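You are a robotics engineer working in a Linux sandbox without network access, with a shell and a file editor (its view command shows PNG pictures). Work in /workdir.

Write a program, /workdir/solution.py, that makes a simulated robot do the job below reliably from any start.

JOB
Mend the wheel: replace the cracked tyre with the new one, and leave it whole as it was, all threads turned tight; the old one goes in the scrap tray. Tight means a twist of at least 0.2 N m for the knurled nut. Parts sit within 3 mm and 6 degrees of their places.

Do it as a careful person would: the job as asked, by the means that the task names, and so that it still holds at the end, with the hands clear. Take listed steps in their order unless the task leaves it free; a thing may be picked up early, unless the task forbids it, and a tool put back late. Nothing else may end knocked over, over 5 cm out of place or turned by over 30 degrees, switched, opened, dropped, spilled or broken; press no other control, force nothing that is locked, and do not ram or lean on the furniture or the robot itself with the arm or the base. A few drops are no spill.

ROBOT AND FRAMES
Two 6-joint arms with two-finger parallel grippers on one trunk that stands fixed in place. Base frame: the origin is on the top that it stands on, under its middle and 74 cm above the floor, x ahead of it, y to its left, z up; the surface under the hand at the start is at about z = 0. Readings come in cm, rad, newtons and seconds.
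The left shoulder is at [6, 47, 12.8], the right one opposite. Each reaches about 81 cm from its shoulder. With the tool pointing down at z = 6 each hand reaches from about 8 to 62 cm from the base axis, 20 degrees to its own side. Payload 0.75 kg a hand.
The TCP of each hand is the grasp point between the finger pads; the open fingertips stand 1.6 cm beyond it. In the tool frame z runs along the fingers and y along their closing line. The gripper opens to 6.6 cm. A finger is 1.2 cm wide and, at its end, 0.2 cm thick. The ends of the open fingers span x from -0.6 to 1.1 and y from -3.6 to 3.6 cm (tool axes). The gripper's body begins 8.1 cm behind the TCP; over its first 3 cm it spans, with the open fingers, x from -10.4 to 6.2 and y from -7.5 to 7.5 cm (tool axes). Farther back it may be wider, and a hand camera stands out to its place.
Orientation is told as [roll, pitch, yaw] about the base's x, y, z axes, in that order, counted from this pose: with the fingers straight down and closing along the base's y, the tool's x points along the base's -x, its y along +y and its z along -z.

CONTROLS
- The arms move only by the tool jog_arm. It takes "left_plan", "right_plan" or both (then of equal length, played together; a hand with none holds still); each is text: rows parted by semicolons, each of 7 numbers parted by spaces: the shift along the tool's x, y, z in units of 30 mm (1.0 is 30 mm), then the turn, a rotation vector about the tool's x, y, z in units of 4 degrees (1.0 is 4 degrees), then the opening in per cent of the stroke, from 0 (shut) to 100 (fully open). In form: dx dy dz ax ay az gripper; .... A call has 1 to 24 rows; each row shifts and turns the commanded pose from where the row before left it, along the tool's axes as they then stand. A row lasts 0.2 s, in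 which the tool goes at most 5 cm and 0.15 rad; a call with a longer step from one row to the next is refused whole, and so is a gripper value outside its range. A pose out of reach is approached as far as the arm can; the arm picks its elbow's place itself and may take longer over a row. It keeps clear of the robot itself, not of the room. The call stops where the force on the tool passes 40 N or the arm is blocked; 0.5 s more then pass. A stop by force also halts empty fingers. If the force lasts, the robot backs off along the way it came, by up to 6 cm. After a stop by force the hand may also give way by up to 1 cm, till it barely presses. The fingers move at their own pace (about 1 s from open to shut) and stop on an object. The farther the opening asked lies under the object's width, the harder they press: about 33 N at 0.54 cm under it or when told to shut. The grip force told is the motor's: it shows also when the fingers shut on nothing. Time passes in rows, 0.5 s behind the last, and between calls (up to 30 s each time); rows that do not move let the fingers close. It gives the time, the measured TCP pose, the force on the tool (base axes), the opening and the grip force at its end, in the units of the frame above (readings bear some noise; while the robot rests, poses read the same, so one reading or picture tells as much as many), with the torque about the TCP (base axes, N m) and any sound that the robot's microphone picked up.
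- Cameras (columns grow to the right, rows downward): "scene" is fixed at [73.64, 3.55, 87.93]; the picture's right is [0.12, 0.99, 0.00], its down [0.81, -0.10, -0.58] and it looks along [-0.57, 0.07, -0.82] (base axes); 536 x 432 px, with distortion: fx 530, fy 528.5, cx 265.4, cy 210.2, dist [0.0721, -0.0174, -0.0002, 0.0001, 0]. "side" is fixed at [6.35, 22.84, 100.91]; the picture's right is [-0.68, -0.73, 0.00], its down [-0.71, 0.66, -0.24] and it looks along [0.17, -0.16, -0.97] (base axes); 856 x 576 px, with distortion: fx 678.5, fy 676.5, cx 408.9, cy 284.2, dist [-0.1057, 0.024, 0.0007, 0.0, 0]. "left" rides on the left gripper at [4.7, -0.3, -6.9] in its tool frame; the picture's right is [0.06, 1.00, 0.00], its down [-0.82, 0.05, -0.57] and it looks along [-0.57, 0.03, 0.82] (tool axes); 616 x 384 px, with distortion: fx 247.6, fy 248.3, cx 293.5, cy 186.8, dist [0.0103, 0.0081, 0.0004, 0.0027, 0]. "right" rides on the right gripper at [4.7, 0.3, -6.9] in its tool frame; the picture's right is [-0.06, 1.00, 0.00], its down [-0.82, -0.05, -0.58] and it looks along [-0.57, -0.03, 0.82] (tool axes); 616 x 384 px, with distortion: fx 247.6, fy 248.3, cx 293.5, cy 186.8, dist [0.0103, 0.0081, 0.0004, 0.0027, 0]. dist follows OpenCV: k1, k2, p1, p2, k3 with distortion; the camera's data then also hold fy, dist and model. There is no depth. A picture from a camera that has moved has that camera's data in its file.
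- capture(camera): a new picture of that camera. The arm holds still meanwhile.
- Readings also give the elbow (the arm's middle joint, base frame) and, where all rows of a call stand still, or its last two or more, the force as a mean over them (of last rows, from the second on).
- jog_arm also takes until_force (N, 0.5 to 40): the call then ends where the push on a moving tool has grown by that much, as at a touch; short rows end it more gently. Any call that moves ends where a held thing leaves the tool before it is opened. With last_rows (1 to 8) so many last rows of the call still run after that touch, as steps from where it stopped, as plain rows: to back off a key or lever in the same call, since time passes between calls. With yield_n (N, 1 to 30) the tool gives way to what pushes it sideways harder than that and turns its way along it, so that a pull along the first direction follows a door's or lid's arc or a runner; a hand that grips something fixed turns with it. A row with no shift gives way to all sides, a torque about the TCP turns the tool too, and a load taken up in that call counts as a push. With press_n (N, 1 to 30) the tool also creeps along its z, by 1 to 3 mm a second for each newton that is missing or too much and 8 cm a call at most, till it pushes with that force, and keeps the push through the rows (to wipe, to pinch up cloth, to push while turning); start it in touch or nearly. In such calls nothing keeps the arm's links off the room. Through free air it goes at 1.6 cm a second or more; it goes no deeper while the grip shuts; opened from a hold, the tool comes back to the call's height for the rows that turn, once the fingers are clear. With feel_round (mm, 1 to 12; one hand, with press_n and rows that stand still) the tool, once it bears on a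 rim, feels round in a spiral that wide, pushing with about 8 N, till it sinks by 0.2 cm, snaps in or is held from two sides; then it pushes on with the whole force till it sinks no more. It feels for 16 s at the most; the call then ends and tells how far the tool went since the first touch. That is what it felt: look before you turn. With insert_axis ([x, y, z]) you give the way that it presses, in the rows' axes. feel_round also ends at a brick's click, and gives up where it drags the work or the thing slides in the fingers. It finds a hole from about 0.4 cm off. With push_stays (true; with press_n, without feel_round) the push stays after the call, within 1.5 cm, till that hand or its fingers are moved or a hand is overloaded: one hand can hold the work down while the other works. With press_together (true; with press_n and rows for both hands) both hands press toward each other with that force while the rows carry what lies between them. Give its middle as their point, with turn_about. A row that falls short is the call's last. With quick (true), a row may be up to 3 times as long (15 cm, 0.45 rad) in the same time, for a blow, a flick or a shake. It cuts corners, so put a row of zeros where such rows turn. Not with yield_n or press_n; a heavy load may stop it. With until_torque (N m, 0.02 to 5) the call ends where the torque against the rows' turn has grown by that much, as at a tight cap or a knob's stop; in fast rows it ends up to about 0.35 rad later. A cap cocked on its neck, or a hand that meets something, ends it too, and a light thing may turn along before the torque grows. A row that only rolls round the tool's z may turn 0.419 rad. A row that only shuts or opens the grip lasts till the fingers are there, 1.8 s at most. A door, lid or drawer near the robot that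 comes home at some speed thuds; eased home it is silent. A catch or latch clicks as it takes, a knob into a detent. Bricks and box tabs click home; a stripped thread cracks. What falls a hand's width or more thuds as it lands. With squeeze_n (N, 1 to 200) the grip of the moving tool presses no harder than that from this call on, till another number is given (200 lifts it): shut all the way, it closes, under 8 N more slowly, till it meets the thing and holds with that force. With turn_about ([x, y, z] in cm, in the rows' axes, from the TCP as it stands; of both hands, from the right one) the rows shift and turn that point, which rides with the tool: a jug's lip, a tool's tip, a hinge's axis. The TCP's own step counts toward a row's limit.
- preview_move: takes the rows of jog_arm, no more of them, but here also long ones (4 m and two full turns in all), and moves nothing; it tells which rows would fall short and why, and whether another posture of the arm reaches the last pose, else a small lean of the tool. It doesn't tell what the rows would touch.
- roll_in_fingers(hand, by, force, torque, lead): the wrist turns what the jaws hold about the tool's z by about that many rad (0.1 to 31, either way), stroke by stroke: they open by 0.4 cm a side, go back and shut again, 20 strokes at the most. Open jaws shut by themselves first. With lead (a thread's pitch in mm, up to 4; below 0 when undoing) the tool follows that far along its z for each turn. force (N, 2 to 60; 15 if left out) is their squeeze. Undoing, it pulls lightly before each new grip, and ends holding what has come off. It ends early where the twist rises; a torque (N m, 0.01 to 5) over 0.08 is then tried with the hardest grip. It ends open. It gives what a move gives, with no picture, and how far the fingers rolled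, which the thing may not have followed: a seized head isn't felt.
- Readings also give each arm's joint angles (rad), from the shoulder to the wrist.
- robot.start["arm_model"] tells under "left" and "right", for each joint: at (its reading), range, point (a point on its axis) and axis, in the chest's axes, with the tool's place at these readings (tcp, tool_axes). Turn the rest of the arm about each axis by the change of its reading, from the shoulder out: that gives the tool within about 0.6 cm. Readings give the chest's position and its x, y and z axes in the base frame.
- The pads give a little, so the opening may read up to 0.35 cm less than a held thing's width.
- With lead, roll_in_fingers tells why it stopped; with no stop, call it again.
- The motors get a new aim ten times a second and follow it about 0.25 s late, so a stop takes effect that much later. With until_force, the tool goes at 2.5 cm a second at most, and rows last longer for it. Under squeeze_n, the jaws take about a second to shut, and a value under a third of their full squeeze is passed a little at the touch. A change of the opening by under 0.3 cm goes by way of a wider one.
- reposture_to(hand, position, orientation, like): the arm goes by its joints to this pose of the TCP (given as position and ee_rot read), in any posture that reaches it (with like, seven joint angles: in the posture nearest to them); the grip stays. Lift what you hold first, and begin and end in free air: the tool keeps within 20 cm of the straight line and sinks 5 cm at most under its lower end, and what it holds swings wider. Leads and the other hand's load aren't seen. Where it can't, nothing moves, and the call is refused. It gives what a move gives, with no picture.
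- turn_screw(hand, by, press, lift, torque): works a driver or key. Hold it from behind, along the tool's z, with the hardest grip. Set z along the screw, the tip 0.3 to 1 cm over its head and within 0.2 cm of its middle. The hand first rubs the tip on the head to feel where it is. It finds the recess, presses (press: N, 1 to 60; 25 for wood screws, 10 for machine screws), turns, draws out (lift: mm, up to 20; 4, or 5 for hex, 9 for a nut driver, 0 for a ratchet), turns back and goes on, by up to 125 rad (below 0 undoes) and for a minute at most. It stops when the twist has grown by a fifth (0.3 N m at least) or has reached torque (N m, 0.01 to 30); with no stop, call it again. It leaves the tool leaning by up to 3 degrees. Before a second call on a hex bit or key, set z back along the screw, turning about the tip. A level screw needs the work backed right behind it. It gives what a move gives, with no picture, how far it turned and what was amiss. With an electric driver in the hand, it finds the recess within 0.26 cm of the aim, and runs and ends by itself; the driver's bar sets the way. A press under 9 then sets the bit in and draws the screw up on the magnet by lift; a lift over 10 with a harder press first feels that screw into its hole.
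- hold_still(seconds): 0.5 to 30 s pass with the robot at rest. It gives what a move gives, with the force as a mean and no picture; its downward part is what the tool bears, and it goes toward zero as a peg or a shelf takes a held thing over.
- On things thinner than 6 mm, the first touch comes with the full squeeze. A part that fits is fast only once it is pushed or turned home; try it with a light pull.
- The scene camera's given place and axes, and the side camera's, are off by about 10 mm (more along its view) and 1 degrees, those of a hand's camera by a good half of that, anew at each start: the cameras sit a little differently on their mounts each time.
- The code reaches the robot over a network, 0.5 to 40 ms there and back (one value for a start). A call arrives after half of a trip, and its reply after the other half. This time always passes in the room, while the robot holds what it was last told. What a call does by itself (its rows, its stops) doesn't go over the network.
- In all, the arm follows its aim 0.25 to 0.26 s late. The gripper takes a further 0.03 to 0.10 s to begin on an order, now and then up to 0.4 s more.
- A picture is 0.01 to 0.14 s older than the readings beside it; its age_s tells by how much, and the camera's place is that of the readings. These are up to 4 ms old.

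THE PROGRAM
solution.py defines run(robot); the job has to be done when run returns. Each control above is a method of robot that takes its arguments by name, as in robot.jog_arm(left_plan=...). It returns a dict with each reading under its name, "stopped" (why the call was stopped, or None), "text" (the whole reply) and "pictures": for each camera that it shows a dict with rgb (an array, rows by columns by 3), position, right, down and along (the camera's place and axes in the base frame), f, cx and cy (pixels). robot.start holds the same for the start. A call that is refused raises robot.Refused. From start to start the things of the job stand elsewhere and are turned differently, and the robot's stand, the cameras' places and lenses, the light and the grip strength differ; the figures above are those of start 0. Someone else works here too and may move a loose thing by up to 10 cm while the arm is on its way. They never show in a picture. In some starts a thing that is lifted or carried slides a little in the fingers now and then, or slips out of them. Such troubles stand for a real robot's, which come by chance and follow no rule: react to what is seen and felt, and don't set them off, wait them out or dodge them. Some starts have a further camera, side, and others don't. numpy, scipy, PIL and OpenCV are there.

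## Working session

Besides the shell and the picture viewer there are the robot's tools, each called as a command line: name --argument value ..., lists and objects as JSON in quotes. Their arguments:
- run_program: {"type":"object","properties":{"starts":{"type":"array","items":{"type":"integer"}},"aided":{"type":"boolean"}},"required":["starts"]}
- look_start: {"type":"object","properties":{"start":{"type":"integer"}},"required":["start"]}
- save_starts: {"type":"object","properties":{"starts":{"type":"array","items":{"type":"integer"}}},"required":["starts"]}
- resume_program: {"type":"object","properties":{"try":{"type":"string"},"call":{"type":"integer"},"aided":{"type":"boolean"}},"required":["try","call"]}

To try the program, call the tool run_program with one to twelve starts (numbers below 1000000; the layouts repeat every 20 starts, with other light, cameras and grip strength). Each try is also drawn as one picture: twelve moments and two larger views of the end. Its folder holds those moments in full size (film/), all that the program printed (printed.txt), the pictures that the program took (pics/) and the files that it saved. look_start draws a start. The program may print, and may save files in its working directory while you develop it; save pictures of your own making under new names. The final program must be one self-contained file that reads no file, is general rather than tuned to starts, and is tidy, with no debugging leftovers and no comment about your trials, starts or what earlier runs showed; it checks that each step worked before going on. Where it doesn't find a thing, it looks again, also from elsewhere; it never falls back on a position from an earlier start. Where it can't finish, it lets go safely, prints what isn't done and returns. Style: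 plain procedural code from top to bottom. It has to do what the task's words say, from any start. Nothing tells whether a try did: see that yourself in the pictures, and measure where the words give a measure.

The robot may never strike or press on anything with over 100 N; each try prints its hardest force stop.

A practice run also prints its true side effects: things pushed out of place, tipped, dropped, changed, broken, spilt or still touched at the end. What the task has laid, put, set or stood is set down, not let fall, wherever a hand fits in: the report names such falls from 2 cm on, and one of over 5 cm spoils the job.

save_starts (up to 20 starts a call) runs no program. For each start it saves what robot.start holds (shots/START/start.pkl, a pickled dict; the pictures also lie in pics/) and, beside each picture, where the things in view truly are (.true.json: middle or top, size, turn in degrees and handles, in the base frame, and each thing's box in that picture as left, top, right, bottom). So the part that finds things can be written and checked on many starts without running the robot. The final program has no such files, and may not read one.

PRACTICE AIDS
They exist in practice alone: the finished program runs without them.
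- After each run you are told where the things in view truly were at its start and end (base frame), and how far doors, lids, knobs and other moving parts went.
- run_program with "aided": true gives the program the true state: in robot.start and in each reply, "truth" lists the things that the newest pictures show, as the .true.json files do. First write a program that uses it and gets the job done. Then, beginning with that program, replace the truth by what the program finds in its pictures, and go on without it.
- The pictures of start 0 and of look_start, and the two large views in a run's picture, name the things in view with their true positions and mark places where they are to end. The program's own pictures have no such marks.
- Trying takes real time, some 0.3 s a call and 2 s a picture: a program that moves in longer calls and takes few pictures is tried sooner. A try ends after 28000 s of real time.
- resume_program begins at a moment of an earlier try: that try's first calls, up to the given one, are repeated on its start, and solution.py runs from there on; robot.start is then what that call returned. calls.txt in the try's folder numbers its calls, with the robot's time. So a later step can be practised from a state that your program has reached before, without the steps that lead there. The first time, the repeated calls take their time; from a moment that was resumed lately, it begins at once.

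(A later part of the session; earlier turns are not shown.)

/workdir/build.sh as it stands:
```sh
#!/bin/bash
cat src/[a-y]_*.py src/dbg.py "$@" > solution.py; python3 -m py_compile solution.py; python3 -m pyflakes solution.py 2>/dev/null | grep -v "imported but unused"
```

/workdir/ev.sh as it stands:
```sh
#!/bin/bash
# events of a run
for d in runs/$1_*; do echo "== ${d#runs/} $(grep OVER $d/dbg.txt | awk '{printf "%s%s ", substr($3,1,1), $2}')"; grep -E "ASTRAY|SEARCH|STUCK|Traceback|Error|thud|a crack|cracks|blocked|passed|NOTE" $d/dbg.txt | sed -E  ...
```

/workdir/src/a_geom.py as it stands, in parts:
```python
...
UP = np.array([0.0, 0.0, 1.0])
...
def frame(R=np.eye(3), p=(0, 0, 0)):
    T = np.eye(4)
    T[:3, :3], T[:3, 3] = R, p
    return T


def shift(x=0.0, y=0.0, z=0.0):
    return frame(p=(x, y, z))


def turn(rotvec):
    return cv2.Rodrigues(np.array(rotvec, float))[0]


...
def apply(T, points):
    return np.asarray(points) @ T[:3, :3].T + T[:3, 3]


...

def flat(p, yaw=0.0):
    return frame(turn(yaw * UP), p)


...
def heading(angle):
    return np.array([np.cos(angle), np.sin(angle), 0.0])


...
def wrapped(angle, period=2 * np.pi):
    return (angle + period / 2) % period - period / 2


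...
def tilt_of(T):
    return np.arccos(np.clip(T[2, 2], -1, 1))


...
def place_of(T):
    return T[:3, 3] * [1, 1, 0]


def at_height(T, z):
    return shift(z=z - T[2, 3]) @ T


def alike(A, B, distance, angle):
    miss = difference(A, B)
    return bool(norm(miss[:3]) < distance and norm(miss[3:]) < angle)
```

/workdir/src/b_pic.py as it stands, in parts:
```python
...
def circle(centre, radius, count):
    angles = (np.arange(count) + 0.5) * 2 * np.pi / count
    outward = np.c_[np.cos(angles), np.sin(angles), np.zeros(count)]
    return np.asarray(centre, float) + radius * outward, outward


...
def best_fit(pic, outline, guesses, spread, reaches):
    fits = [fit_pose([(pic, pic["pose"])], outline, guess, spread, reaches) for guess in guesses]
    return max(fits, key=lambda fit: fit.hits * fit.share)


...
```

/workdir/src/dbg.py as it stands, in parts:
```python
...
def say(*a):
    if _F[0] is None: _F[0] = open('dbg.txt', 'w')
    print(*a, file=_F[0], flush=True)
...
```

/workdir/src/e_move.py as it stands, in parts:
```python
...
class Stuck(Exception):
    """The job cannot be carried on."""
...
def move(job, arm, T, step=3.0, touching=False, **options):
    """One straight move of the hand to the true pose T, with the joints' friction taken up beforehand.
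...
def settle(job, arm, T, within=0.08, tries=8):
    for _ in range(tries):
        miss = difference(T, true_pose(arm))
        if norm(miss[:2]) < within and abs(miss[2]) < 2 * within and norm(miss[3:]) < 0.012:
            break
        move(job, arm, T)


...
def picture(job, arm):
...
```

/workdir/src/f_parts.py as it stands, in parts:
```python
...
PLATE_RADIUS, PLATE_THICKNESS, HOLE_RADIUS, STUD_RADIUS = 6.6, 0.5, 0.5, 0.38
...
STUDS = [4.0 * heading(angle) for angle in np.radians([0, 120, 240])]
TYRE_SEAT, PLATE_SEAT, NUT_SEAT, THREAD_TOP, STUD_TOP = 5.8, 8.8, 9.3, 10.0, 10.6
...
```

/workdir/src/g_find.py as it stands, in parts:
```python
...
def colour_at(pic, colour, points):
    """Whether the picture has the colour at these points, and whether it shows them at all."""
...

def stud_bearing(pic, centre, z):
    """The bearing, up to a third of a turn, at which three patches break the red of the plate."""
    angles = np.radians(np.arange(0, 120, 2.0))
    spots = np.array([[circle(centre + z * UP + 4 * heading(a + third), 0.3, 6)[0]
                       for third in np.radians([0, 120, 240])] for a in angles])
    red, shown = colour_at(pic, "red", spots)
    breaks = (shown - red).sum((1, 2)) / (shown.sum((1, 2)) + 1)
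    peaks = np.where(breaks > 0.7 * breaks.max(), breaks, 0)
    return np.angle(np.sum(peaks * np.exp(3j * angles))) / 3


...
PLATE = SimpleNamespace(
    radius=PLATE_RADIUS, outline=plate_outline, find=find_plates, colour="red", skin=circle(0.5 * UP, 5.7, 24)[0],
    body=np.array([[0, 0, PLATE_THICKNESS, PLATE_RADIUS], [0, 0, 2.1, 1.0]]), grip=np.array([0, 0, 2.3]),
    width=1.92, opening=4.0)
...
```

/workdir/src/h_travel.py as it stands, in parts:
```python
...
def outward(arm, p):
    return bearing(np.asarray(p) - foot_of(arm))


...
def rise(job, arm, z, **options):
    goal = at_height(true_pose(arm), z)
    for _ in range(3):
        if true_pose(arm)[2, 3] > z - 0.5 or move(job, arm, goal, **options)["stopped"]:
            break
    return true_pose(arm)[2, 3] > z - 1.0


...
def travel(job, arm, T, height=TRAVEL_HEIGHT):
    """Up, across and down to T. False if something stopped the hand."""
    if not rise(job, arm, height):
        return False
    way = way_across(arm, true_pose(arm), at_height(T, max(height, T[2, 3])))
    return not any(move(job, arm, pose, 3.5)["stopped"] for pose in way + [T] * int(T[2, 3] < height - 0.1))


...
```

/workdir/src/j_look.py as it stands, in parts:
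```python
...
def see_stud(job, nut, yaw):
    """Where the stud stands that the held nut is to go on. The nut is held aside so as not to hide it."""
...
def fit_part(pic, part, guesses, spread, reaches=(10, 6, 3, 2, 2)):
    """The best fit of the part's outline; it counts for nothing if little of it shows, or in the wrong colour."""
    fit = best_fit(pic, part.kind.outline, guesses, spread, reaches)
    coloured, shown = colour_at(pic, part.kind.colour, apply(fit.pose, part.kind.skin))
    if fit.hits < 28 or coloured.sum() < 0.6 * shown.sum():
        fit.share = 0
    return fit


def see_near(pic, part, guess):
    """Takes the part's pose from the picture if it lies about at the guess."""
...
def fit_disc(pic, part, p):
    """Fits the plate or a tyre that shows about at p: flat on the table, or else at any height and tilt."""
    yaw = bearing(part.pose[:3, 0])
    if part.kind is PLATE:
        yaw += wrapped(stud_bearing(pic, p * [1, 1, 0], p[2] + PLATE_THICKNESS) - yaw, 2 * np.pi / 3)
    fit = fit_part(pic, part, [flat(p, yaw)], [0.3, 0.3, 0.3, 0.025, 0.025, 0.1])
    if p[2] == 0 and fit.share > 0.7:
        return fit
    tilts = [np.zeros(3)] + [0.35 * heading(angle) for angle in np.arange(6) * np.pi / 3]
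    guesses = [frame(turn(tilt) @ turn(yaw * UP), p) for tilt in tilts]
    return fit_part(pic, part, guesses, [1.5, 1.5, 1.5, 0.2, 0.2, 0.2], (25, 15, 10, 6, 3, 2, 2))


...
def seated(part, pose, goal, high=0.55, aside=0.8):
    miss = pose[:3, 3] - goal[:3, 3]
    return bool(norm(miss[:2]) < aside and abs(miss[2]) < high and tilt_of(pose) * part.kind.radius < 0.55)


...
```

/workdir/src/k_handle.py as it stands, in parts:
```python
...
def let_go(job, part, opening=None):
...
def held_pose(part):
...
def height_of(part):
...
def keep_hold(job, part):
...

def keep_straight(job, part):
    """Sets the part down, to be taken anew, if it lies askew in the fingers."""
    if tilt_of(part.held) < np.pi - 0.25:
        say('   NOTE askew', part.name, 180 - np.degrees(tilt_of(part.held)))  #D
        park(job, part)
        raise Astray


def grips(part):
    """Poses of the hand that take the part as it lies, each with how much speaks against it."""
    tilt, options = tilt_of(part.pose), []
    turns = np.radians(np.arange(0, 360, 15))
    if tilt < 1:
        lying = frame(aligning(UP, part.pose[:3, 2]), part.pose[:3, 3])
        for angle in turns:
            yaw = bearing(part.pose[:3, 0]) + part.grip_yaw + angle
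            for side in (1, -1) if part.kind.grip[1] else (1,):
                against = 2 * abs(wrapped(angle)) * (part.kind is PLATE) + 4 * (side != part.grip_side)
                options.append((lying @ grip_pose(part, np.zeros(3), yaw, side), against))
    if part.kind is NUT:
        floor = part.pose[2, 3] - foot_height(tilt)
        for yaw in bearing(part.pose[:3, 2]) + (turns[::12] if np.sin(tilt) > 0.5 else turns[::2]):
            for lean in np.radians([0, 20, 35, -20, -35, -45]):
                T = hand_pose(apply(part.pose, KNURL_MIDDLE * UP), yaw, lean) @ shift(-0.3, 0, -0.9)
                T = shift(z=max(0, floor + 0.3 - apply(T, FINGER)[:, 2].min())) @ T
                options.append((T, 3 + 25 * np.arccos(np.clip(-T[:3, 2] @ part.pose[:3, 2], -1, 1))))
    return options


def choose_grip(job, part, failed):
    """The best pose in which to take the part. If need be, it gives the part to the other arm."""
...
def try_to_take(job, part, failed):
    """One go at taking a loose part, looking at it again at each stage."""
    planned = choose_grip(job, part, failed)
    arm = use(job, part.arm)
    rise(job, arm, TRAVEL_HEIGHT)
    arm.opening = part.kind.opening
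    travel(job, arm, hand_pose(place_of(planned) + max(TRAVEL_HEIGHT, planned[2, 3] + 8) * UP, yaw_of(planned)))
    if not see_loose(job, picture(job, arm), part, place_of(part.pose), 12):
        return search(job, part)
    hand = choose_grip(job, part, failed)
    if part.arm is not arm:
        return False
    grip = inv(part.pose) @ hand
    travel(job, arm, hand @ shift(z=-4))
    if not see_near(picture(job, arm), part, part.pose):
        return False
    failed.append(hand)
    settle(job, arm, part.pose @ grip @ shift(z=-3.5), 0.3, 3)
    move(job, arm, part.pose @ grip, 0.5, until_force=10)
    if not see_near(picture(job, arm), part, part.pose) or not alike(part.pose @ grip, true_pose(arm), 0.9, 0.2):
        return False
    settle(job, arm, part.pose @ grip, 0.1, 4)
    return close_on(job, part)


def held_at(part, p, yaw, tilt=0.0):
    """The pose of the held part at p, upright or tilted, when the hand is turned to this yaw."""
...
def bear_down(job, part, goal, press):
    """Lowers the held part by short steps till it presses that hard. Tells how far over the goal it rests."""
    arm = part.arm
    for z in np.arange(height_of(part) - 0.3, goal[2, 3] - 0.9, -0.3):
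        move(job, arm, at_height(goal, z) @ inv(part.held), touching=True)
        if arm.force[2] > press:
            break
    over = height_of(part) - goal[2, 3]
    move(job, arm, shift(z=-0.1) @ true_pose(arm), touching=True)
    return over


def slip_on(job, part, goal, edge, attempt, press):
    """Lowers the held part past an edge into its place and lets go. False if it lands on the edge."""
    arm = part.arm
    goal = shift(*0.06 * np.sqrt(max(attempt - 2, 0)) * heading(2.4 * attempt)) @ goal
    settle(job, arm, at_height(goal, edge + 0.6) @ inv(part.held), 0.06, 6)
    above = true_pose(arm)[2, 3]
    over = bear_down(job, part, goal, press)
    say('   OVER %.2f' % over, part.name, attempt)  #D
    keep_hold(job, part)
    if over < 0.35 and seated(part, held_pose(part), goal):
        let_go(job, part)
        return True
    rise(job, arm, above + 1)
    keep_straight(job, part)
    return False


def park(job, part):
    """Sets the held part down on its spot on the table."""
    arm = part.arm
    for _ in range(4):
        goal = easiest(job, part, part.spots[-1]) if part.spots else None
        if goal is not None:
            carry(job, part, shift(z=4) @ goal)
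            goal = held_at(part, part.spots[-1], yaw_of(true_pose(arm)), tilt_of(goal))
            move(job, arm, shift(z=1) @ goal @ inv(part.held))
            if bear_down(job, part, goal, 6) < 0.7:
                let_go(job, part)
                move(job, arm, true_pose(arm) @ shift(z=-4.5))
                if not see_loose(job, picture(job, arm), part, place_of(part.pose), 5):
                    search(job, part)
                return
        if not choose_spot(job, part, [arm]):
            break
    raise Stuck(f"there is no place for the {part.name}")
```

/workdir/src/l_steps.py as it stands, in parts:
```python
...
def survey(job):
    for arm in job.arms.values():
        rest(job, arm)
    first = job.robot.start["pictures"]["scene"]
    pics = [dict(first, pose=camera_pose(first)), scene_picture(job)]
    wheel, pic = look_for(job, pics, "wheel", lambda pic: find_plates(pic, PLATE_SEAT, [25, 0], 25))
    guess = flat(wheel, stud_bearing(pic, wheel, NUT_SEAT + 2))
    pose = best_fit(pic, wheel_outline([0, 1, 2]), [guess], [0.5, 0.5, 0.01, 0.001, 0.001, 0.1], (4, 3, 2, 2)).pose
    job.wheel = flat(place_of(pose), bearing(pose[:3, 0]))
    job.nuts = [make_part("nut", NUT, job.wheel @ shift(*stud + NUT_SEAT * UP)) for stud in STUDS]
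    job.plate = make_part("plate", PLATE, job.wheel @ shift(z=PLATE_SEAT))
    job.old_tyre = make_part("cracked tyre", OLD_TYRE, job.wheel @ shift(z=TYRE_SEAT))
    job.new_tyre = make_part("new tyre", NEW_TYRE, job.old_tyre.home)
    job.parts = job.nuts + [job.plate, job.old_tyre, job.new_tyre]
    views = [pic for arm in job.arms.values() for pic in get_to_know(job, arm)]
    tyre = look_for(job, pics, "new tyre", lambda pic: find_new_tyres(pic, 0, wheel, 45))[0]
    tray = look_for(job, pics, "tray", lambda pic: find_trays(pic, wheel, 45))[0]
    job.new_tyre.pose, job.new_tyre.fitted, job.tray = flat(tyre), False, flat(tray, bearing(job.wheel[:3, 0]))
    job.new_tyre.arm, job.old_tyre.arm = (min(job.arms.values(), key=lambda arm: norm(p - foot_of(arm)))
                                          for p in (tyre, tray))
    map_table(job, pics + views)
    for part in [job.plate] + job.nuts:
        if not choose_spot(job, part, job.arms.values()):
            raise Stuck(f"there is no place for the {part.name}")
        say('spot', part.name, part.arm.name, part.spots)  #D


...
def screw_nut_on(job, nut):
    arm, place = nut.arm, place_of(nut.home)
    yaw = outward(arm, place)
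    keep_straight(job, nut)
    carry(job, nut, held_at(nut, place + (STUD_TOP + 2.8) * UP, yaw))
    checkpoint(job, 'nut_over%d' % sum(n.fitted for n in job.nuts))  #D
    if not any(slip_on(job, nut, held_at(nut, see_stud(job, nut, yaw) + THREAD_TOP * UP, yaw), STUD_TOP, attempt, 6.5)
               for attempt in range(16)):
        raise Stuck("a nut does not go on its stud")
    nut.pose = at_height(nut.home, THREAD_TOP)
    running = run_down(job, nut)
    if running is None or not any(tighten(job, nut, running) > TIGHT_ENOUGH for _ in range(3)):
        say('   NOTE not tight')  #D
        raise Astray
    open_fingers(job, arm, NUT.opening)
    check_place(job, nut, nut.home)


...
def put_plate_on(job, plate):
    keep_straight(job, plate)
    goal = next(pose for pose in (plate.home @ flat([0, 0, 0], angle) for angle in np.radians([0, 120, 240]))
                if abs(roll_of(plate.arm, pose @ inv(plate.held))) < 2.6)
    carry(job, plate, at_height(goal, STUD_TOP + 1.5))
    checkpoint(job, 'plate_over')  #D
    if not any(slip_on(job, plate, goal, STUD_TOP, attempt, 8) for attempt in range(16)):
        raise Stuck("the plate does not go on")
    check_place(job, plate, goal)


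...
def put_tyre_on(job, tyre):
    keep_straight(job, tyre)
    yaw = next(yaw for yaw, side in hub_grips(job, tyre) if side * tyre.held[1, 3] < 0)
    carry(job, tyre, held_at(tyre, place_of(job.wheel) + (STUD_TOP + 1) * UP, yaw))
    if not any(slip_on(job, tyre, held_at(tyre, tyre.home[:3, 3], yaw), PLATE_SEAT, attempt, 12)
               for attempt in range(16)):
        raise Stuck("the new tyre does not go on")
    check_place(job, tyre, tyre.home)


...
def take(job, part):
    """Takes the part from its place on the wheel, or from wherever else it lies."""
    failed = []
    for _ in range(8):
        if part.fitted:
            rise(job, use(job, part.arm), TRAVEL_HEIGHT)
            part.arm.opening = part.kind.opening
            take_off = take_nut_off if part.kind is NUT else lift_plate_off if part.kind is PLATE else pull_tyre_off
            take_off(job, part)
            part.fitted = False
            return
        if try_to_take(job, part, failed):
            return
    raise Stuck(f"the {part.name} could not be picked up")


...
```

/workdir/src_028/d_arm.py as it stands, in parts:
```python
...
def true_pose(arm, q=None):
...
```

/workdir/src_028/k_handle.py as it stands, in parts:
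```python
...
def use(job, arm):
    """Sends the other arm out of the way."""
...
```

```bash
cd /workdir && grep -l feel_round exp/* runs/*/dbg.txt 2>/dev/null | head; python3 - <<'EOF'
import re
def sub(path, old, new, count=1):
    s=open(path).read()
    assert old in s, (path, old)
    open(path,'w').write(s.replace(old,new,count))
sub('src/g_find.py','''def stud_bearing(pic, centre, z):
    """The bearing, up to a third of a turn, at which three patches break the red of the plate."""
    angles = np.radians(np.arange(0, 120, 2.0))
    spots = np.array([[circle(centre + z * UP + 4 * heading(a + third), 0.3, 6)[0]
                       for third in np.radians([0, 120, 240])] for a in angles])
    red, shown = colour_at(pic, "red", spots)
    breaks = (shown - red).sum((1, 2)) / (shown.sum((1, 2)) + 1)
    peaks = np.where(breaks > 0.7 * breaks.max(), breaks, 0)
    return np.angle(np.sum(peaks * np.exp(3j * angles))) / 3
''','''def turned_to_studs(pic, pose, z):
    """The pose, turned so that the places of the studs, at this height, are where the plate's red is broken."""
    angles = np.radians(np.arange(0, 120, 2.0))
    patches = np.vstack([circle(stud + z * UP, 0.3, 6)[0] for stud in STUDS])
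    red, shown = colour_at(pic, "red", np.array([apply(pose @ spin(angle), patches) for angle in angles]))
    breaks = (shown - red).sum(1) / (shown.sum(1) + 1)
    peaks = np.where(breaks > 0.7 * breaks.max(), breaks, 0)
    return pose @ spin(np.angle(np.sum(peaks * np.exp(3j * angles))) / 3)
''')
sub('src/a_geom.py','''def flat(p, yaw=0.0):
    return frame(turn(yaw * UP), p)
''','''def spin(angle):
    return frame(turn(angle * UP))


def flat(p, yaw=0.0):
    return shift(*p) @ spin(yaw)
''')
sub('src/j_look.py','''    fit = best_fit(pic, part.kind.outline, guesses, spread, reaches)
    coloured, shown''','''    fit = best_fit(pic, part.kind.outline, guesses, spread, reaches)
    if part.kind is PLATE:
        guesses = [fit.pose, turned_to_studs(pic, fit.pose, PLATE_THICKNESS)]
        fit = best_fit(pic, plate_outline, guesses, spread, reaches[-4:])
    coloured, shown''')
sub('src/j_look.py','''    if part.kind is PLATE:
        yaw += wrapped(stud_bearing(pic, p * [1, 1, 0], p[2] + PLATE_THICKNESS) - yaw, 2 * np.pi / 3)
''','')
sub('src/l_steps.py','guess = flat(wheel, stud_bearing(pic, wheel, NUT_SEAT + 2))','guess = turned_to_studs(pic, flat(wheel), NUT_SEAT + 2)')
sub('src/l_steps.py','plate.home @ flat([0, 0, 0], angle)','plate.home @ spin(angle)')
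sub('src/k_handle.py','''    planned = choose_grip(job, part, failed)
    arm = use(job, part.arm)''','''    planned, expected = choose_grip(job, part, failed), part.pose
    arm = use(job, part.arm)''')
sub('src/k_handle.py','''    if part.arm is not arm:
        return False
    grip = inv(part.pose) @ hand
    travel(job, arm, hand @ shift(z=-4))
    if not see_near(picture(job, arm), part, part.pose):
        return False
''','''    if part.arm is not arm or norm(place_of(part.pose) - place_of(expected)) > 3:
        return False
    grip = inv(part.pose) @ hand
    travel(job, arm, hand @ shift(z=-4))
    if not see_near(picture(job, arm), part, part.pose) or not alike(part.pose @ grip, hand, 2, 0.4):
        return False
''')
s=open('src/k_handle.py').read()
a=s.index('def slip_on'); b=s.index('def park')
s=s[:a]+'''def line_up(job, part, goal, edge):
    """Lowers the held part to just over an edge, in line with the goal. Gives the aim that this takes.

    The joints' friction leads the hand aside on its way down, so it goes down anew, aiming off by as much.
    """
    arm, aim = part.arm, goal
    for _ in range(5):
        settle(job, arm, at_height(aim, edge + 1.0) @ inv(part.held), 0.1, 3)
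        for z in edge + np.array([0.7, 0.4, 0.1]):
            if height_of(part) > edge + 0.3:
                move(job, arm, at_height(aim, z) @ inv(part.held), touching=True)
        miss = place_of(held_pose(part)) - place_of(goal)
        say('   LINE', part.name, turn(-outward(arm, goal[:3, 3]) * UP) @ miss, 'h %.2f' % (height_of(part) - edge))  #D
        if norm(miss) < 0.07:
            break
        aim = shift(*-0.7 * miss) @ aim
    return aim


def slip_on(job, part, find_goal, edge, press):
    """Lowers the held part past an edge into its place and lets go. If it keeps landing on the edge, it is set down."""
    arm = part.arm
    for attempt in range(9):
        if tilt_of(part.held) < np.pi - 0.25:
            say('   NOTE askew', part.name, 180 - np.degrees(tilt_of(part.held)))  #D
            break
        goal = shift(*0.06 * np.sqrt(max(attempt - 1, 0)) * heading(2.4 * attempt)) @ find_goal()
        aim = line_up(job, part, goal, edge)
        above = true_pose(arm)[2, 3] + 1.2
        over = bear_down(job, part, aim, press)
        say('   OVER %.2f' % over, part.name, attempt)  #D
        keep_hold(job, part)
        if over < 0.35 and seated(part, held_pose(part), goal):
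            return let_go(job, part)
        rise(job, arm, above)
    park(job, part)
    raise Astray


'''+s[b:]
open('src/k_handle.py','w').write(s)
sub('src/l_steps.py','''    if not any(slip_on(job, nut, held_at(nut, see_stud(job, nut, yaw) + THREAD_TOP * UP, yaw), STUD_TOP, attempt, 6.5)
               for attempt in range(16)):
        raise Stuck("a nut does not go on its stud")
''','''    slip_on(job, nut, lambda: held_at(nut, see_stud(job, nut, yaw) + THREAD_TOP * UP, yaw), STUD_TOP, 6.5)
''')
sub('src/l_steps.py','''    if not any(slip_on(job, plate, goal, STUD_TOP, attempt, 8) for attempt in range(16)):
        raise Stuck("the plate does not go on")
''','''    slip_on(job, plate, lambda: goal, STUD_TOP, 8)
''')
sub('src/l_steps.py','''    if not any(slip_on(job, tyre, held_at(tyre, tyre.home[:3, 3], yaw), PLATE_SEAT, attempt, 12)
               for attempt in range(16)):
        raise Stuck("the new tyre does not go on")
''','''    slip_on(job, tyre, lambda: held_at(tyre, tyre.home[:3, 3], yaw), PLATE_SEAT, 12)
''')
sub('src/l_steps.py','''    failed = []
    for _ in range(8):''','''    failed = []
    for _ in range(12):''')
sub('src/k_handle.py','''        if arm.force[2] > press:
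            break
''','''        say('    down', turn(-outward(arm, goal[:3, 3]) * UP) @ (held_pose(part)[:3, 3] - goal[:3, 3]))  #D
        if arm.force[2] > press:
            break
''')
EOF
./build.sh; grep -n "OVER" runs/033_start9/dbg.txt; awk '/===== fit the new tyre/,/STATE step5/' runs/033_start9/dbg.txt | ./sh.sh 170 | tail -32
```

```text
exp/fr.py
runs/026_start1/dbg.txt
359:   OVER -0.09 new tyre 0
412:   OVER -0.01 plate 0
467:   OVER 0.20 nut 0
576:   OVER 0.07 nut 0
682:   OVER 0.16 nut 0
#256 r [22.07 -19.93 15.92] yaw 59.9 lean [-0.6 0.5] F [0.7 1.4 -6.1] Tz 0.0 gap 1.87 33.0 
#257 r [18.56 0.6 16.27] yaw 89.7 lean [1.2 -1.6] F [-1.8 -6.8 -6.] Tz 0.01 gap 1.87 33.0 
#258 r [19.08 0.4 13.13] yaw 89.9 lean [0.4 -1.6] F [0.4 0.9 -1.9] Tz 0.0 gap 1.87 32.9 
 held new tyre 48 0.87 [0. -0.02 -0.03 0.33 0.2 0.] tilt 1.2
#260 r [19.05 0.51 11.62] yaw 89.8 lean [0.2 -1.2] F [0. 0.8 -1.1] Tz 0.01 gap 1.87 33.2 
#261 r [19. 0.53 11.3] yaw 89.6 lean [0.2 -1.3] F [0.4 0.2 -0.6] Tz 0.02 gap 1.87 32.8 
#262 r [18.86 0.47 11.07] yaw 89.6 lean [0.1 -1.3] F [2.1 8.1 -2.9] Tz 0.03 gap 1.87 33.2 
#263 r [18.77 0.58 11.15] yaw 90.0 lean [0.2 -1.2] F [0.4 2.8 -4.7] Tz -0.03 gap 1.87 33.0 
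#264 r [18.81 0.64 11.42] yaw 90.0 lean [0.2 -1.] F [0.8 -0.1 -6.2] Tz 0.01 gap 1.87 32.9 
#265 r [18.81 0.64 11.33] yaw 90.0 lean [0.3 -1.] F [2.2 8. -3.2] Tz 0.02 gap 1.87 32.5 
#266 r [18.82 0.7 11.37] yaw 90.0 lean [0.4 -0.6] F [2.1 6.3 -2.4] Tz 0.03 gap 1.87 32.7 
#267 r [18.81 0.65 10.96] yaw 90.1 lean [0.4 -0.6] F [2.4 7.4 -2.5] Tz 0.04 gap 1.87 32.7 
#268 r [18.87 0.65 10.67] yaw 89.7 lean [0.3 -0.4] F [0.1 0.3 -1.4] Tz 0.0 gap 1.87 32.9 
#269 r [18.85 0.66 10.46] yaw 89.8 lean [0.2 -0.5] F [0.9 -0.1 -1.2] Tz -0.01 gap 1.87 32.7 
#270 r [18.92 0.74 10.23] yaw 89.8 lean [0.2 -0.5] F [0. 1. -0.4] Tz -0.03 gap 1.87 32.7 
#271 r [18.91 0.8 9.93] yaw 89.9 lean [0.2 -0.5] F [-0.1 -0.5 -1.9] Tz -0.01 gap 1.87 33.2 
#272 r [18.87 0.7 9.59] yaw 89.8 lean [0.1 -0.6] F [-0.2 -0.1 -2.4] Tz -0.01 gap 1.87 32.9 
#273 r [18.9 0.72 9.33] yaw 89.9 lean [0.3 -0.4] F [1. 0. -1.2] Tz 0.0 gap 1.87 33.3 
#274 r [18.91 0.78 8.96] yaw 89.8 lean [0.2 -0.5] F [-0.5 0.4 -0.4] Tz -0.02 gap 1.87 33.0 
#275 r [18.89 0.68 8.59] yaw 90.1 lean [0.2 -0.5] F [-1. 1.5 -1.5] Tz 0.02 gap 1.87 33.3 
#276 r [18.89 0.68 8.5] yaw 89.9 lean [0.2 -0.5] F [-0.6 -0.7 -0.5] Tz 0.02 gap 1.87 32.9 
#277 r [18.87 0.72 8.09] yaw 89.8 lean [0.2 -0.5] F [0.2 0. -0.7] Tz 0.0 gap 1.87 33.2 
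#278 r [18.88 0.71 7.82] yaw 89.8 lean [0.2 -0.5] F [-0.1 0.2 -1.] Tz -0.01 gap 1.87 33.5 
#279 r [18.89 0.76 7.72] yaw 89.7 lean [0.2 -0.4] F [-1.3 -1.2 3.1] Tz -0.03 gap 1.87 32.7 
#280 r [18.9 0.78 7.64] yaw 89.7 lean [0.2 -0.3] F [-0.9 -1.4 9.6] Tz 0.01 gap 1.87 32.8 
#281 r [18.89 0.82 7.84] yaw 89.6 lean [0.3 -0.1] F [-0.9 -3.2 -7.1] Tz -0.13 gap 1.87 32.8 
 OVER -0.09 new tyre 0
 held new tyre 47 0.87 [0.01 0.02 0.05 -0.23 -0.92 -0.] tilt 2.1
#283 r [19.01 1.07 8.12] yaw 89.4 lean [0.5 0.4] F [0.5 0.5 -3.5] Tz -0.03 gap 3.76 0.1 
#284 r [19.12 0.88 14.82] yaw 89.5 lean [0.4 0.5] F [0.4 1. -3.4] Tz 0.01 gap 3.76 0.1 
 see new tyre 112 0.81 [25.52 0.34 5.78] tilt 1.3
STATE step5 after call 285
```

```bash
cd /workdir && cat > sub.py <<'EOF'
def sub(path, old, new, count=1):
    s=open('/workdir/src/'+path).read()
    assert old in s, (path, old)
    open('/workdir/src/'+path,'w').write(s.replace(old,new,count))
def between(path, a, b, new):
    s=open('/workdir/src/'+path).read()
    i=s.index(a); j=s.index(b,i+1) if b else len(s)
    open('/workdir/src/'+path,'w').write(s[:i]+new+s[j:])
EOF
python3 - <<'EOF'
from sub import *
between('k_handle.py','def keep_straight','def grips','''def begin_anew(job, part):
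    park(job, part)
    raise Astray


def keep_straight(job, part):
    if tilt_of(part.held) < np.pi - 0.25:
        say('   NOTE askew', part.name, 180 - np.degrees(tilt_of(part.held)))  #D
        begin_anew(job, part)


''')
sub('k_handle.py','''        if tilt_of(part.held) < np.pi - 0.25:
            say('   NOTE askew', part.name, 180 - np.degrees(tilt_of(part.held)))  #D
            break
        goal = shift(*0.06''','''        goal = shift(*0.06''')
sub('k_handle.py','''        rise(job, arm, above)
    park(job, part)
    raise Astray
''','''        rise(job, arm, above)
        keep_straight(job, part)
    begin_anew(job, part)
''')
EOF
./build.sh
```

```text
(no output)
```

run_program --starts '[2,20,1,5,10,13,17,18]' --aided true

```text
start 2: the program ran to its end; ended at 989 s after 642 calls; force stops 0; side effects: none; picture: runs/034_start2/film.png
truly, at the start (base frame, cm): new tyre middle [13.5, -21.6, 1.5], turned -149.0 degrees; clamp plate middle [21.5, 0.5, 9.9], turned -90.0 degrees; knurled nut middle [25.5, 0.5, 10.7], turned -90.0 degrees; knurled nut middle [19.5, 4.0, 10.7], turned -90.0 degrees; knurled nut middle [19.5, -3.0, 10.7], turned -90.0 degrees; cracked tyre middle [21.5, 0.5, 7.3], turned -90.0 degrees; scrap top [24.0, 28.5, 0.4], turned -90.0 degrees; leaflet middle [51.9, -5.9, 13.3], turned -74.0 degrees; scrap tray middle [24.0, 28.5, 1.5], turned -90.0 degrees
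truly, at the end (base frame, cm): new tyre middle [21.4, 0.6, 7.3], turned -152.0 degrees; clamp plate middle [21.5, 0.5, 9.9], turned -90.0 degrees; knurled nut middle [25.5, 0.5, 10.7], turned 72.0 degrees; knurled nut middle [19.5, 4.0, 10.7], turned 67.0 degrees; knurled nut middle [19.5, -3.0, 10.7], turned 60.0 degrees; cracked tyre middle [24.1, 28.1, 1.9], turned -47.0 degrees; scrap top [24.0, 28.5, 0.4], turned -90.0 degrees; scrap tray middle [24.0, 28.5, 1.5], turned -90.0 degrees; leaflet middle [51.9, -5.9, 13.3], turned -74.0 degrees
The wheel is mended.

start 20: the program ran to its end; ended at 932 s after 593 calls; force stops 0; side effects: none; picture: runs/034_start20/film.png
truly, at the start (base frame, cm): new tyre middle [27.8, -15.2, 1.5], turned -81.0 degrees; clamp plate middle [31.5, 5.5, 9.9], turned -90.0 degrees; knurled nut middle [35.5, 5.5, 10.7], turned -90.0 degrees; knurled nut middle [29.5, 9.0, 10.7], turned -90.0 degrees; knurled nut middle [29.5, 2.0, 10.7], turned -90.0 degrees; cracked tyre middle [31.5, 5.5, 7.3], turned -90.0 degrees; scrap top [34.0, 33.5, 0.4], turned -90.0 degrees; scrap tray middle [34.0, 33.5, 1.5], turned -90.0 degrees; leaflet middle [56.7, 11.2, 13.3], turned -90.0 degrees
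truly, at the end (base frame, cm): new tyre middle [31.6, 5.5, 7.3], turned -95.0 degrees; clamp plate middle [31.5, 5.4, 9.9], turned -90.0 degrees; knurled nut middle [35.5, 5.5, 10.7], turned 8.0 degrees; knurled nut middle [29.5, 9.0, 10.7], turned 67.0 degrees; knurled nut middle [29.5, 2.0, 10.7], turned 77.0 degrees; cracked tyre middle [34.3, 33.5, 1.9], turned -92.0 degrees; scrap top [34.1, 33.5, 0.4], turned -90.0 degrees; scrap tray middle [34.1, 33.5, 1.5], turned -90.0 degrees; leaflet middle [56.7, 11.2, 13.3], turned -90.0 degrees; induction plate middle [26.5, -80.0, 14.3], turned -90.0 degrees
The wheel is mended.

start 1: the program ran to its end; ended at 920 s after 587 calls; force stops 0; side effects: none; picture: runs/034_start1/film.png
truly, at the start (base frame, cm): new tyre middle [20.4, -26.5, 1.5], turned 7.0 degrees; clamp plate middle [31.5, -4.5, 9.9], turned -90.0 degrees; knurled nut middle [35.5, -4.5, 10.7], turned -90.0 degrees; knurled nut middle [29.5, -1.0, 10.7], turned -90.0 degrees; knurled nut middle [29.5, -8.0, 10.7], turned -90.0 degrees; cracked tyre middle [31.5, -4.5, 7.3], turned -90.0 degrees; scrap top [34.0, 23.5, 0.4], turned -90.0 degrees; scrap tray middle [34.0, 23.5, 1.5], turned -90.0 degrees; leaflet middle [57.3, -2.2, 13.3], turned -83.0 degrees
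truly, at the end (base frame, cm): new tyre middle [31.4, -4.4, 7.3], turned -23.0 degrees; clamp plate middle [31.6, -4.5, 9.9], turned -90.0 degrees; knurled nut middle [35.5, -4.5, 10.7], turned 62.0 degrees; knurled nut middle [29.5, -1.0, 10.7], turned 64.0 degrees; knurled nut middle [29.5, -8.0, 10.7], turned 61.0 degrees; cracked tyre middle [34.2, 23.3, 1.9], turned -107.0 degrees; scrap top [34.1, 23.4, 0.4], turned -90.0 degrees; scrap tray middle [34.1, 23.4, 1.5], turned -90.0 degrees; leaflet middle [57.3, -2.2, 13.3], turned -83.0 degrees
The wheel is mended.

start 5: the program ran to its end; ended at 952 s after 593 calls; force stops 0; side effects: none; picture: runs/034_start5/film.png
truly, at the start (base frame, cm): new tyre middle [14.5, -28.4, 1.5], turned 23.0 degrees; clamp plate middle [16.5, -4.5, 9.9], turned -90.0 degrees; knurled nut middle [20.5, -4.5, 10.7], turned -90.0 degrees; knurled nut middle [14.5, -1.0, 10.7], turned -90.0 degrees; knurled nut middle [14.5, -8.0, 10.7], turned -90.0 degrees; cracked tyre middle [16.5, -4.5, 7.3], turned -90.0 degrees; scrap top [19.0, 23.5, 0.4], turned -90.0 degrees; leaflet middle [44.1, 0.0, 13.3], turned -83.0 degrees; scrap tray middle [19.0, 23.5, 1.5], turned -90.0 degrees
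truly, at the end (base frame, cm): new tyre middle [16.5, -4.4, 7.3], turned -114.0 degrees; clamp plate middle [16.5, -4.6, 9.9], turned -90.0 degrees; knurled nut middle [20.5, -4.5, 10.7], turned 67.0 degrees; knurled nut middle [14.5, -1.0, 10.7], turned 58.0 degrees; knurled nut middle [14.5, -8.0, 10.7], turned 36.0 degrees; cracked tyre middle [18.9, 23.4, 1.9], turned -106.0 degrees; scrap top [19.0, 23.5, 0.4], turned -90.0 degrees; scrap tray middle [19.0, 23.5, 1.5], turned -90.0 degrees; leaflet middle [44.1, 0.0, 13.3], turned -83.0 degrees
The wheel is mended.

start 10: the program ran to its end; ended at 1015 s after 650 calls; force stops 0; side effects: none; picture: runs/034_start10/film.png
truly, at the start (base frame, cm): new tyre middle [18.0, -26.2, 1.5], turned -57.0 degrees; clamp plate middle [21.5, -4.5, 9.9], turned -90.0 degrees; knurled nut middle [25.5, -4.5, 10.7], turned -90.0 degrees; knurled nut middle [19.5, -1.0, 10.7], turned -90.0 degrees; knurled nut middle [19.5, -8.0, 10.7], turned -90.0 degrees; cracked tyre middle [21.5, -4.5, 7.3], turned -90.0 degrees; scrap top [24.0, 23.5, 0.4], turned -90.0 degrees; leaflet middle [49.3, -9.3, 13.3], turned -89.0 degrees; scrap tray middle [24.0, 23.5, 1.5], turned -90.0 degrees
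truly, at the end (base frame, cm): new tyre middle [21.5, -4.4, 7.3], turned -86.0 degrees; clamp plate middle [21.4, -4.4, 9.9], turned -90.0 degrees; knurled nut middle [25.5, -4.5, 10.7], turned 44.0 degrees; knurled nut middle [19.5, -1.0, 10.7], turned 35.0 degrees; knurled nut middle [19.5, -8.0, 10.7], turned 58.0 degrees; cracked tyre middle [23.9, 23.6, 1.9], turned -106.0 degrees; scrap top [24.0, 23.5, 0.4], turned -90.0 degrees; scrap tray middle [24.0, 23.5, 1.5], turned -90.0 degrees; leaflet middle [49.3, -9.3, 13.3], turned -89.0 degrees
The wheel is mended.

start 13: the program ran to its end; ended at 991 s after 631 calls; force stops 0; side effects: none; picture: runs/034_start13/film.png
truly, at the start (base frame, cm): new tyre middle [22.1, -28.6, 1.5], turned 105.0 degrees; clamp plate middle [31.5, 5.5, 9.9], turned -90.0 degrees; knurled nut middle [35.5, 5.5, 10.7], turned -90.0 degrees; knurled nut middle [29.5, 9.0, 10.7], turned -90.0 degrees; knurled nut middle [29.5, 2.0, 10.7], turned -90.0 degrees; cracked tyre middle [31.5, 5.5, 7.3], turned -90.0 degrees; scrap top [34.0, 33.5, 0.4], turned -90.0 degrees; scrap tray middle [34.0, 33.5, 1.5], turned -90.0 degrees; leaflet middle [61.3, -1.7, 13.3], turned -95.0 degrees
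truly, at the end (base frame, cm): new tyre middle [31.6, 5.5, 7.3], turned 75.0 degrees; clamp plate middle [31.5, 5.6, 9.9], turned -91.0 degrees; knurled nut middle [35.5, 5.5, 10.7], turned 81.0 degrees; knurled nut middle [29.5, 9.0, 10.7], turned 79.0 degrees; knurled nut middle [29.5, 2.0, 10.7], turned -135.0 degrees; cracked tyre middle [34.0, 33.6, 1.9], turned -107.0 degrees; scrap top [34.0, 33.5, 0.4], turned -90.0 degrees; scrap tray middle [34.0, 33.5, 1.5], turned -90.0 degrees
The wheel is mended.

start 17: the program ran to its end; ended at 1034 s after 685 calls; force stops 0; side effects: none; picture: runs/034_start17/film.png
truly, at the start (base frame, cm): new tyre middle [26.7, -24.8, 1.5], turned -143.0 degrees; clamp plate middle [26.5, 5.5, 9.9], turned -90.0 degrees; knurled nut middle [30.5, 5.5, 10.7], turned -90.0 degrees; knurled nut middle [24.5, 9.0, 10.7], turned -90.0 degrees; knurled nut middle [24.5, 2.0, 10.7], turned -90.0 degrees; cracked tyre middle [26.5, 5.5, 7.3], turned -90.0 degrees; scrap top [29.0, 33.5, 0.4], turned -90.0 degrees; scrap tray middle [29.0, 33.5, 1.5], turned -90.0 degrees; leaflet middle [54.4, -7.1, 13.3], turned -103.0 degrees
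truly, at the end (base frame, cm): new tyre middle [26.6, 5.6, 7.3], turned -126.0 degrees; clamp plate middle [26.5, 5.5, 9.9], turned -90.0 degrees; knurled nut middle [30.5, 5.5, 10.7], turned 76.0 degrees; knurled nut middle [24.5, 9.0, 10.7], turned 172.0 degrees; knurled nut middle [24.5, 2.0, 10.7], turned 74.0 degrees; cracked tyre middle [28.8, 33.8, 1.9], turned 38.0 degrees; scrap top [29.0, 33.5, 0.4], turned -90.0 degrees; scrap tray middle [29.0, 33.5, 1.5], turned -90.0 degrees; leaflet middle [54.4, -7.1, 13.3], turned -103.0 degrees
The wheel is mended.

start 18: the program ran to its end; ended at 961 s after 626 calls; force stops 0; side effects: none; picture: runs/034_start18/film.png
truly, at the start (base frame, cm): new tyre middle [23.1, -27.5, 1.5], turned -74.0 degrees; clamp plate middle [31.5, 0.5, 9.9], turned -90.0 degrees; knurled nut middle [35.5, 0.5, 10.7], turned -90.0 degrees; knurled nut middle [29.5, 4.0, 10.7], turned -90.0 degrees; knurled nut middle [29.5, -3.0, 10.7], turned -90.0 degrees; cracked tyre middle [31.5, 0.5, 7.3], turned -90.0 degrees; scrap top [34.0, 28.5, 0.4], turned -90.0 degrees; scrap tray middle [34.0, 28.5, 1.5], turned -90.0 degrees; leaflet middle [60.7, -7.6, 13.3], turned -99.0 degrees
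truly, at the end (base frame, cm): new tyre middle [31.5, 0.6, 7.3], turned -104.0 degrees; clamp plate middle [31.5, 0.6, 9.9], turned -90.0 degrees; knurled nut middle [35.5, 0.5, 10.7], turned 62.0 degrees; knurled nut middle [29.5, 4.0, 10.7], turned 77.0 degrees; knurled nut middle [29.5, -3.0, 10.7], turned 48.0 degrees; cracked tyre middle [34.0, 28.2, 1.9], turned -46.0 degrees; scrap top [34.0, 28.4, 0.4], turned -90.0 degrees; scrap tray middle [34.0, 28.4, 1.5], turned -90.0 degrees; leaflet middle [60.7, -7.6, 13.3], turned -99.0 degrees
The wheel is mended.
```

```bash
cd /workdir; ./ev.sh 034 220; for d in runs/034_*; do echo == $d; grep -E "LINE|OVER|stud" $d/dbg.txt | sed -E 's/ +/ /g; s/ 0\. *\]/]/; s/new tyre/T/; s/plate/P/; s/nut/N/; s/LINE //' | tr '\n' ';' | sed 's/OVER[^;]*;/&\n/g' | cut -c1-260; done | head -90; python3 tt.py 034
```

```text
== 034_start1 n-0.10 p-0.00 n0.18 n0.29 n0.25 
== 034_start10 n-0.01 p-0.00 n0.02 n0.00 n0.03 
#455 t=727.8 jog_ r [ 27.91 -37.23  15.53] yaw -14.1 lean [-0.8  0.1] F [ 0.4  0.7 -3. ] T [0.02, -0.13, -0.03] gap 0.02 25.9  heard: thud
   ASTRAY nut 
   SEARCH nut 
== 034_start13 n-0.10 p-0.01 n0.11 n0.07 n0.16 
   ASTRAY nut 
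   SEARCH nut 
== 034_start17 n-0.09 p-0.03 n0.10 n0.07 n0.02 
   ASTRAY cracked tyre 
   SEARCH cracked tyre 
   NOTE binds 0.14
== 034_start18 n0.52 n0.23 p-0.00 n0.10 n0.00 n0.08 
== 034_start2 n-0.06 p-0.03 n0.61 n0.65 n0.17 n0.17 n0.21 
   SEARCH nut 
== 034_start20 n-0.13 p-0.02 n0.22 n0.08 n0.09 
== 034_start5 n-0.04 p-0.02 n0.17 n0.12 n0.08 
== runs/034_start1
 T [0.04 0.09] h 0.23; T [ 0.04 -0.22] h 0.59; T [-0.07 0.14] h 0.48; T [-0.06 -0.08] h 0.51; T [0.08 0.22] h 0.26; OVER -0.10 T 0;
 P [0.04 0.12] h 0.13; P [-0.01 -0.32] h 0.38; P [-0.01 0.12] h -0.07; P [-0.02 -0.03] h 0.49; OVER -0.00 P 0;
 stud 23 0.74 [-0.11 -0.08]; N [-0.01 -0.02] h 0.27; OVER 0.18 N 0;
 stud 25 0.81 [-0.06 -0.01]; N [ 0.07 -0.08] h 0.55; N [-0.06 0.15] h 0.34; N [ 0.07 -0.15] h 0.22; N [-0.15 0.16] h 0.23; N [-0.02 -0.11] h 0.03; OVER 0.29 N 0;
 stud 21 0.68 [-0.09 -0.09]; N [0.06 0.] h 0.22; OVER 0.25 N 0;
== runs/034_start10
 T [ 0.05 -0.05] h 0.14; T [-0.08 0.11] h 0.47; T [ 0.08 -0.04] h 0.31; T [-0.17 0.07] h 0.36; T [ 0.07 -0.06] h 0.30; OVER -0.01 T 0;
 P [ 0.05 -0.1] h 0.31; P [-0.12 0.09] h 0.28; P [0.05 0.12] h 0.40; P [ 0.05 -0.13] h 0.50; P [0.08 0.04] h 0.42; OVER -0.00 P 0;
 stud 26 0.84 [ 0.09 -0.09]; N [ 0.05 -0.03] h 0.74; OVER 0.02 N 0;
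 stud 25 0.81 [ 0.09 -0.09]; N [0.01 0.1] h 0.31; N [-0.08 -0.07] h 0.19; N [0.05 0.07] h 0.19; N [ 0.16 -0.14] h 0.15; N [0.04 0.] h 0.23; OVER 0.00 N 0;
 stud 30 0.97 [0.1 0.04]; N [0.03 0.01] h 0.51; OVER 0.03 N 0;
== runs/034_start13
 T [0. 0.] h 0.09; OVER -0.10 T 0;
 P [ 0.05 -0.12] h 0.53; P [-0.04 0.1] h 0.41; P [0.09 0.06] h 0.17; P [-0.01 -0.17] h 0.42; P [0.01 0.11] h 0.50; OVER -0.01 P 0;
 stud 28 0.90 [-0.06 -0.09]; N [-0.01 -0.06] h 0.07; OVER 0.11 N 0;
 stud 27 0.87 [-0.06 -0.06]; N [ 0.07 -0.05] h 0.20; N [0.01 0.09] h 0.24; N [-0.03 -0.12] h 0.15; N [-0.01 0.08] h 0.26; N [-0.02 -0.03] h 0.13; OVER 0.07 N 0;
 stud 22 0.69 [-0.08 -0.09]; N [0.05 0.03] h 0.15; OVER 0.16 N 0;
== runs/034_start17
 T [ 0.08 -0.21] h 0.37; T [-0.16 0.13] h 0.09; T [ 0.09 -0.11] h 0.28; T [0.06 0.28] h 0.26; T [ 0.03 -0.12] h 0.37; OVER -0.09 T 0;
 P [-0.04 -0.08] h 0.29; P [0.15 0.02] h 0.63; P [0.03 0.1] h 0.72; P [ 0.01 -0.06] h 0.40; OVER -0.03 P 0;
 stud 26 0.84 [-0.02 0.05]; N [-0. 0.07] h 0.53; N [-0.22 -0.19] h 0.10; N [0.19 0.02] h 0.23; N [0.04 0.11] h 0.20; N [ 0.08 -0.04] h 0.37; OVER 0.10 N 0;
 stud 29 0.94 [-0. 0.06]; N [-0.12 -0.02] h 0.21; N [ 0.08 -0.01] h 0.03; N [0.13 0.] h 0.45; N [0.1 0.05] h 0.30; N [-0.01 0.05] h 0.47; OVER 0.07 N 0;
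 stud 25 0.81 [ 0.01 -0.03]; N [ 0.12 -0.11] h 0.21; N [-0.09 0.14] h 0.05; N [ 0.02 -0.14] h 0.35; N [-0.01 0.14] h 0.29; N [ 0.07 -0.08] h -0.07; OVER 0.02 N 0;
== runs/034_start18
 T [-0.07 0.11] h 0.33; T [ 0.26 -0.14] h 0.37; T [-0.31 -0.03] h 0.21; T [0.15 0.2] h 0.39; T [ 0.02 -0.24] h 0.46; OVER 0.52 T 0;
 T [0.09 0.01] h 0.44; T [-0.04 0.04] h 0.43; OVER 0.23 T 1;
 P [ 0.03 -0.01] h 0.16; OVER -0.00 P 0;
 stud 24 0.77 [-0.06 -0.15]; N [ 0. -0.06] h 0.45; OVER 0.10 N 0;
 stud 28 0.90 [-0.04 -0.03]; N [-0.1 -0.08] h 0.23; N [-0.02 0.05] h -0.01; OVER 0.00 N 0;
 stud 25 0.81 [-0.1 -0.08]; N [0.12 0.05] h 0.57; N [-0.09 -0.04] h 0.32; N [-0.07 0.02] h 0.28; N [-0.03 0.01] h 0.13; OVER 0.08 N 0;
== runs/034_start2
 T [-0.07 0.12] h 0.34; T [ 0.14 -0.18] h 0.10; T [-0.03 0.16] h 0.24; T [-0.05 -0.14] h 0.14; T [0.02 0.06] h 0.52; OVER -0.06 T 0;
 P [-0.05 0.11] h 0.25; P [-0.14 -0.06] h 0.20; P [0.11 0.06] h 0.30; P [ 0.08 -0.23] h 0.25; P [0.05 0.18] h 0.23; OVER -0.03 P 0;
 stud 24 0.77 [-0. -0.04]; N [-0.16 -0.05] h 0.28; N [0.04 0.04] h 0.09; OVER 0.61 N 0;
 stud 26 0.84 [-0. -0.05]; N [ 0.02 -0.13] h 0.39; N [-0.05 0.24] h 0.10; N [-0.06 -0.07] h 0.26; N [ 0.04 -0.11] h 0.41; N [0. 0.13] h 0.15; OVER 0.65 N 1;
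 stud 26 0.84 [-0.01 -0.06]; N [ 0.04 -0.04] h 0.45; OVER 0.17 N 2;
 stud 27 0.84 [-0.03 -0.04]; N [-0.02 0.02] h 0.38; OVER 0.17 N 0;
 stud 29 0.94 [-0.04 0.05]; N [0.08 0.08] h 0.32; N [-0.02 -0.14] h 0.36; N [-0. 0.21] h 0.31; N [-0.01 -0.21] h 0.23; N [0.03 0.13] h 0.10; OVER 0.21 N 0;
== runs/034_start20
 T [-0.02 -0.06] h 0.05; OVER -0.13 T 0;
 P [-0.05 0.19] h 0.27; P [-0.02 -0.21] h 0.30; P [0.25 0.] h 0.42; P [-0.06 0.16] h 0.72; P [-0.06 -0.19] h 0.04; OVER -0.02 P 0;
 stud 24 0.77 [-0.08 0.09]; N [0.06 0.06] h 0.24; N [-0.08 -0.2] h 0.18; N [0.1 0.06] h 0.23; N [0.11 0.08] h 0.33; N [0. 0.05] h 0.69; OVER 0.22 N 0;
 stud 26 0.84 [-0.06 0.11]; N [-0.13 0.04] h 0.22; N [0.3 0.03] h 0.19; N [ 0.11 -0.18] h 0.47; N [-0.05 0.06] h 0.46; N [0.06 0.09] h 0.52; OVER 0.08 N 0;
 stud 26 0.84 [-0.09 0.04]; N [0.03 0.05] h 0.26; OVER 0.09 N 0;
== runs/034_start5
 T [ 0.15 -0.02] h 0.26; T [-0.11 0.04] h 0.41; T [ 0.1 -0.03] h 0.43; T [-0.01 0.] h 0.53; OVER -0.04 T 0;
 P [-0.05 -0.04] h 0.13; OVER -0.02 P 0;
 stud 23 0.74 [-0.1 -0.04]; N [ 0. -0.18] h 0.32; N [0.14 0.06] h 0.46; N [-0.06 0.11] h 0.31; N [-0.09 -0.07] h 0.15; N [-0.1 0.14] h 0.13; OVER 0.17 N 0;
 stud 28 0.90 [-0.01 0.1]; N [ 0.07 -0.05] h 0.30; N [0.07 0.01] h 0.48; N [-0.02 0.11] h 0.38; N [ 0.02 -0.12] h 0.42; N [-0.03 0.13] h 0.17; OVER 0.12 N 0;
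 stud 26 0.84 [0.01 0.09]; N [ 0.2 -0.06] h 0.55; N [-0.09 0.08] h 0.34; N [-0.04 0.03] h 0.45; OVER 0.08 N 0;
runs/034_start1 ['  45 (6.11)', '  48 (6.14)', '  18 (6.05)']
runs/034_start10 ['  48 (6.12)', '  33 (6.08)', '  61 (6.18)']
runs/034_start13 ['  29 (6.07)', '  27 (6.07)', '  24 (6.06)']
runs/034_start17 ['  26 (6.05)', '  47 (6.10)', '  25 (6.07)']
runs/034_start18 ['  40 (6.08)', '  43 (6.10)', '  26 (6.08)']
runs/034_start2 ['  19 (6.03)', '  33 (6.08)', '  30 (6.07)']
runs/034_start20 ['  21 (6.05)', '  19 (6.09)', '  36 (6.08)']
runs/034_start5 ['  25 (6.08)', '  37 (6.09)', '  25 (6.07)']
```

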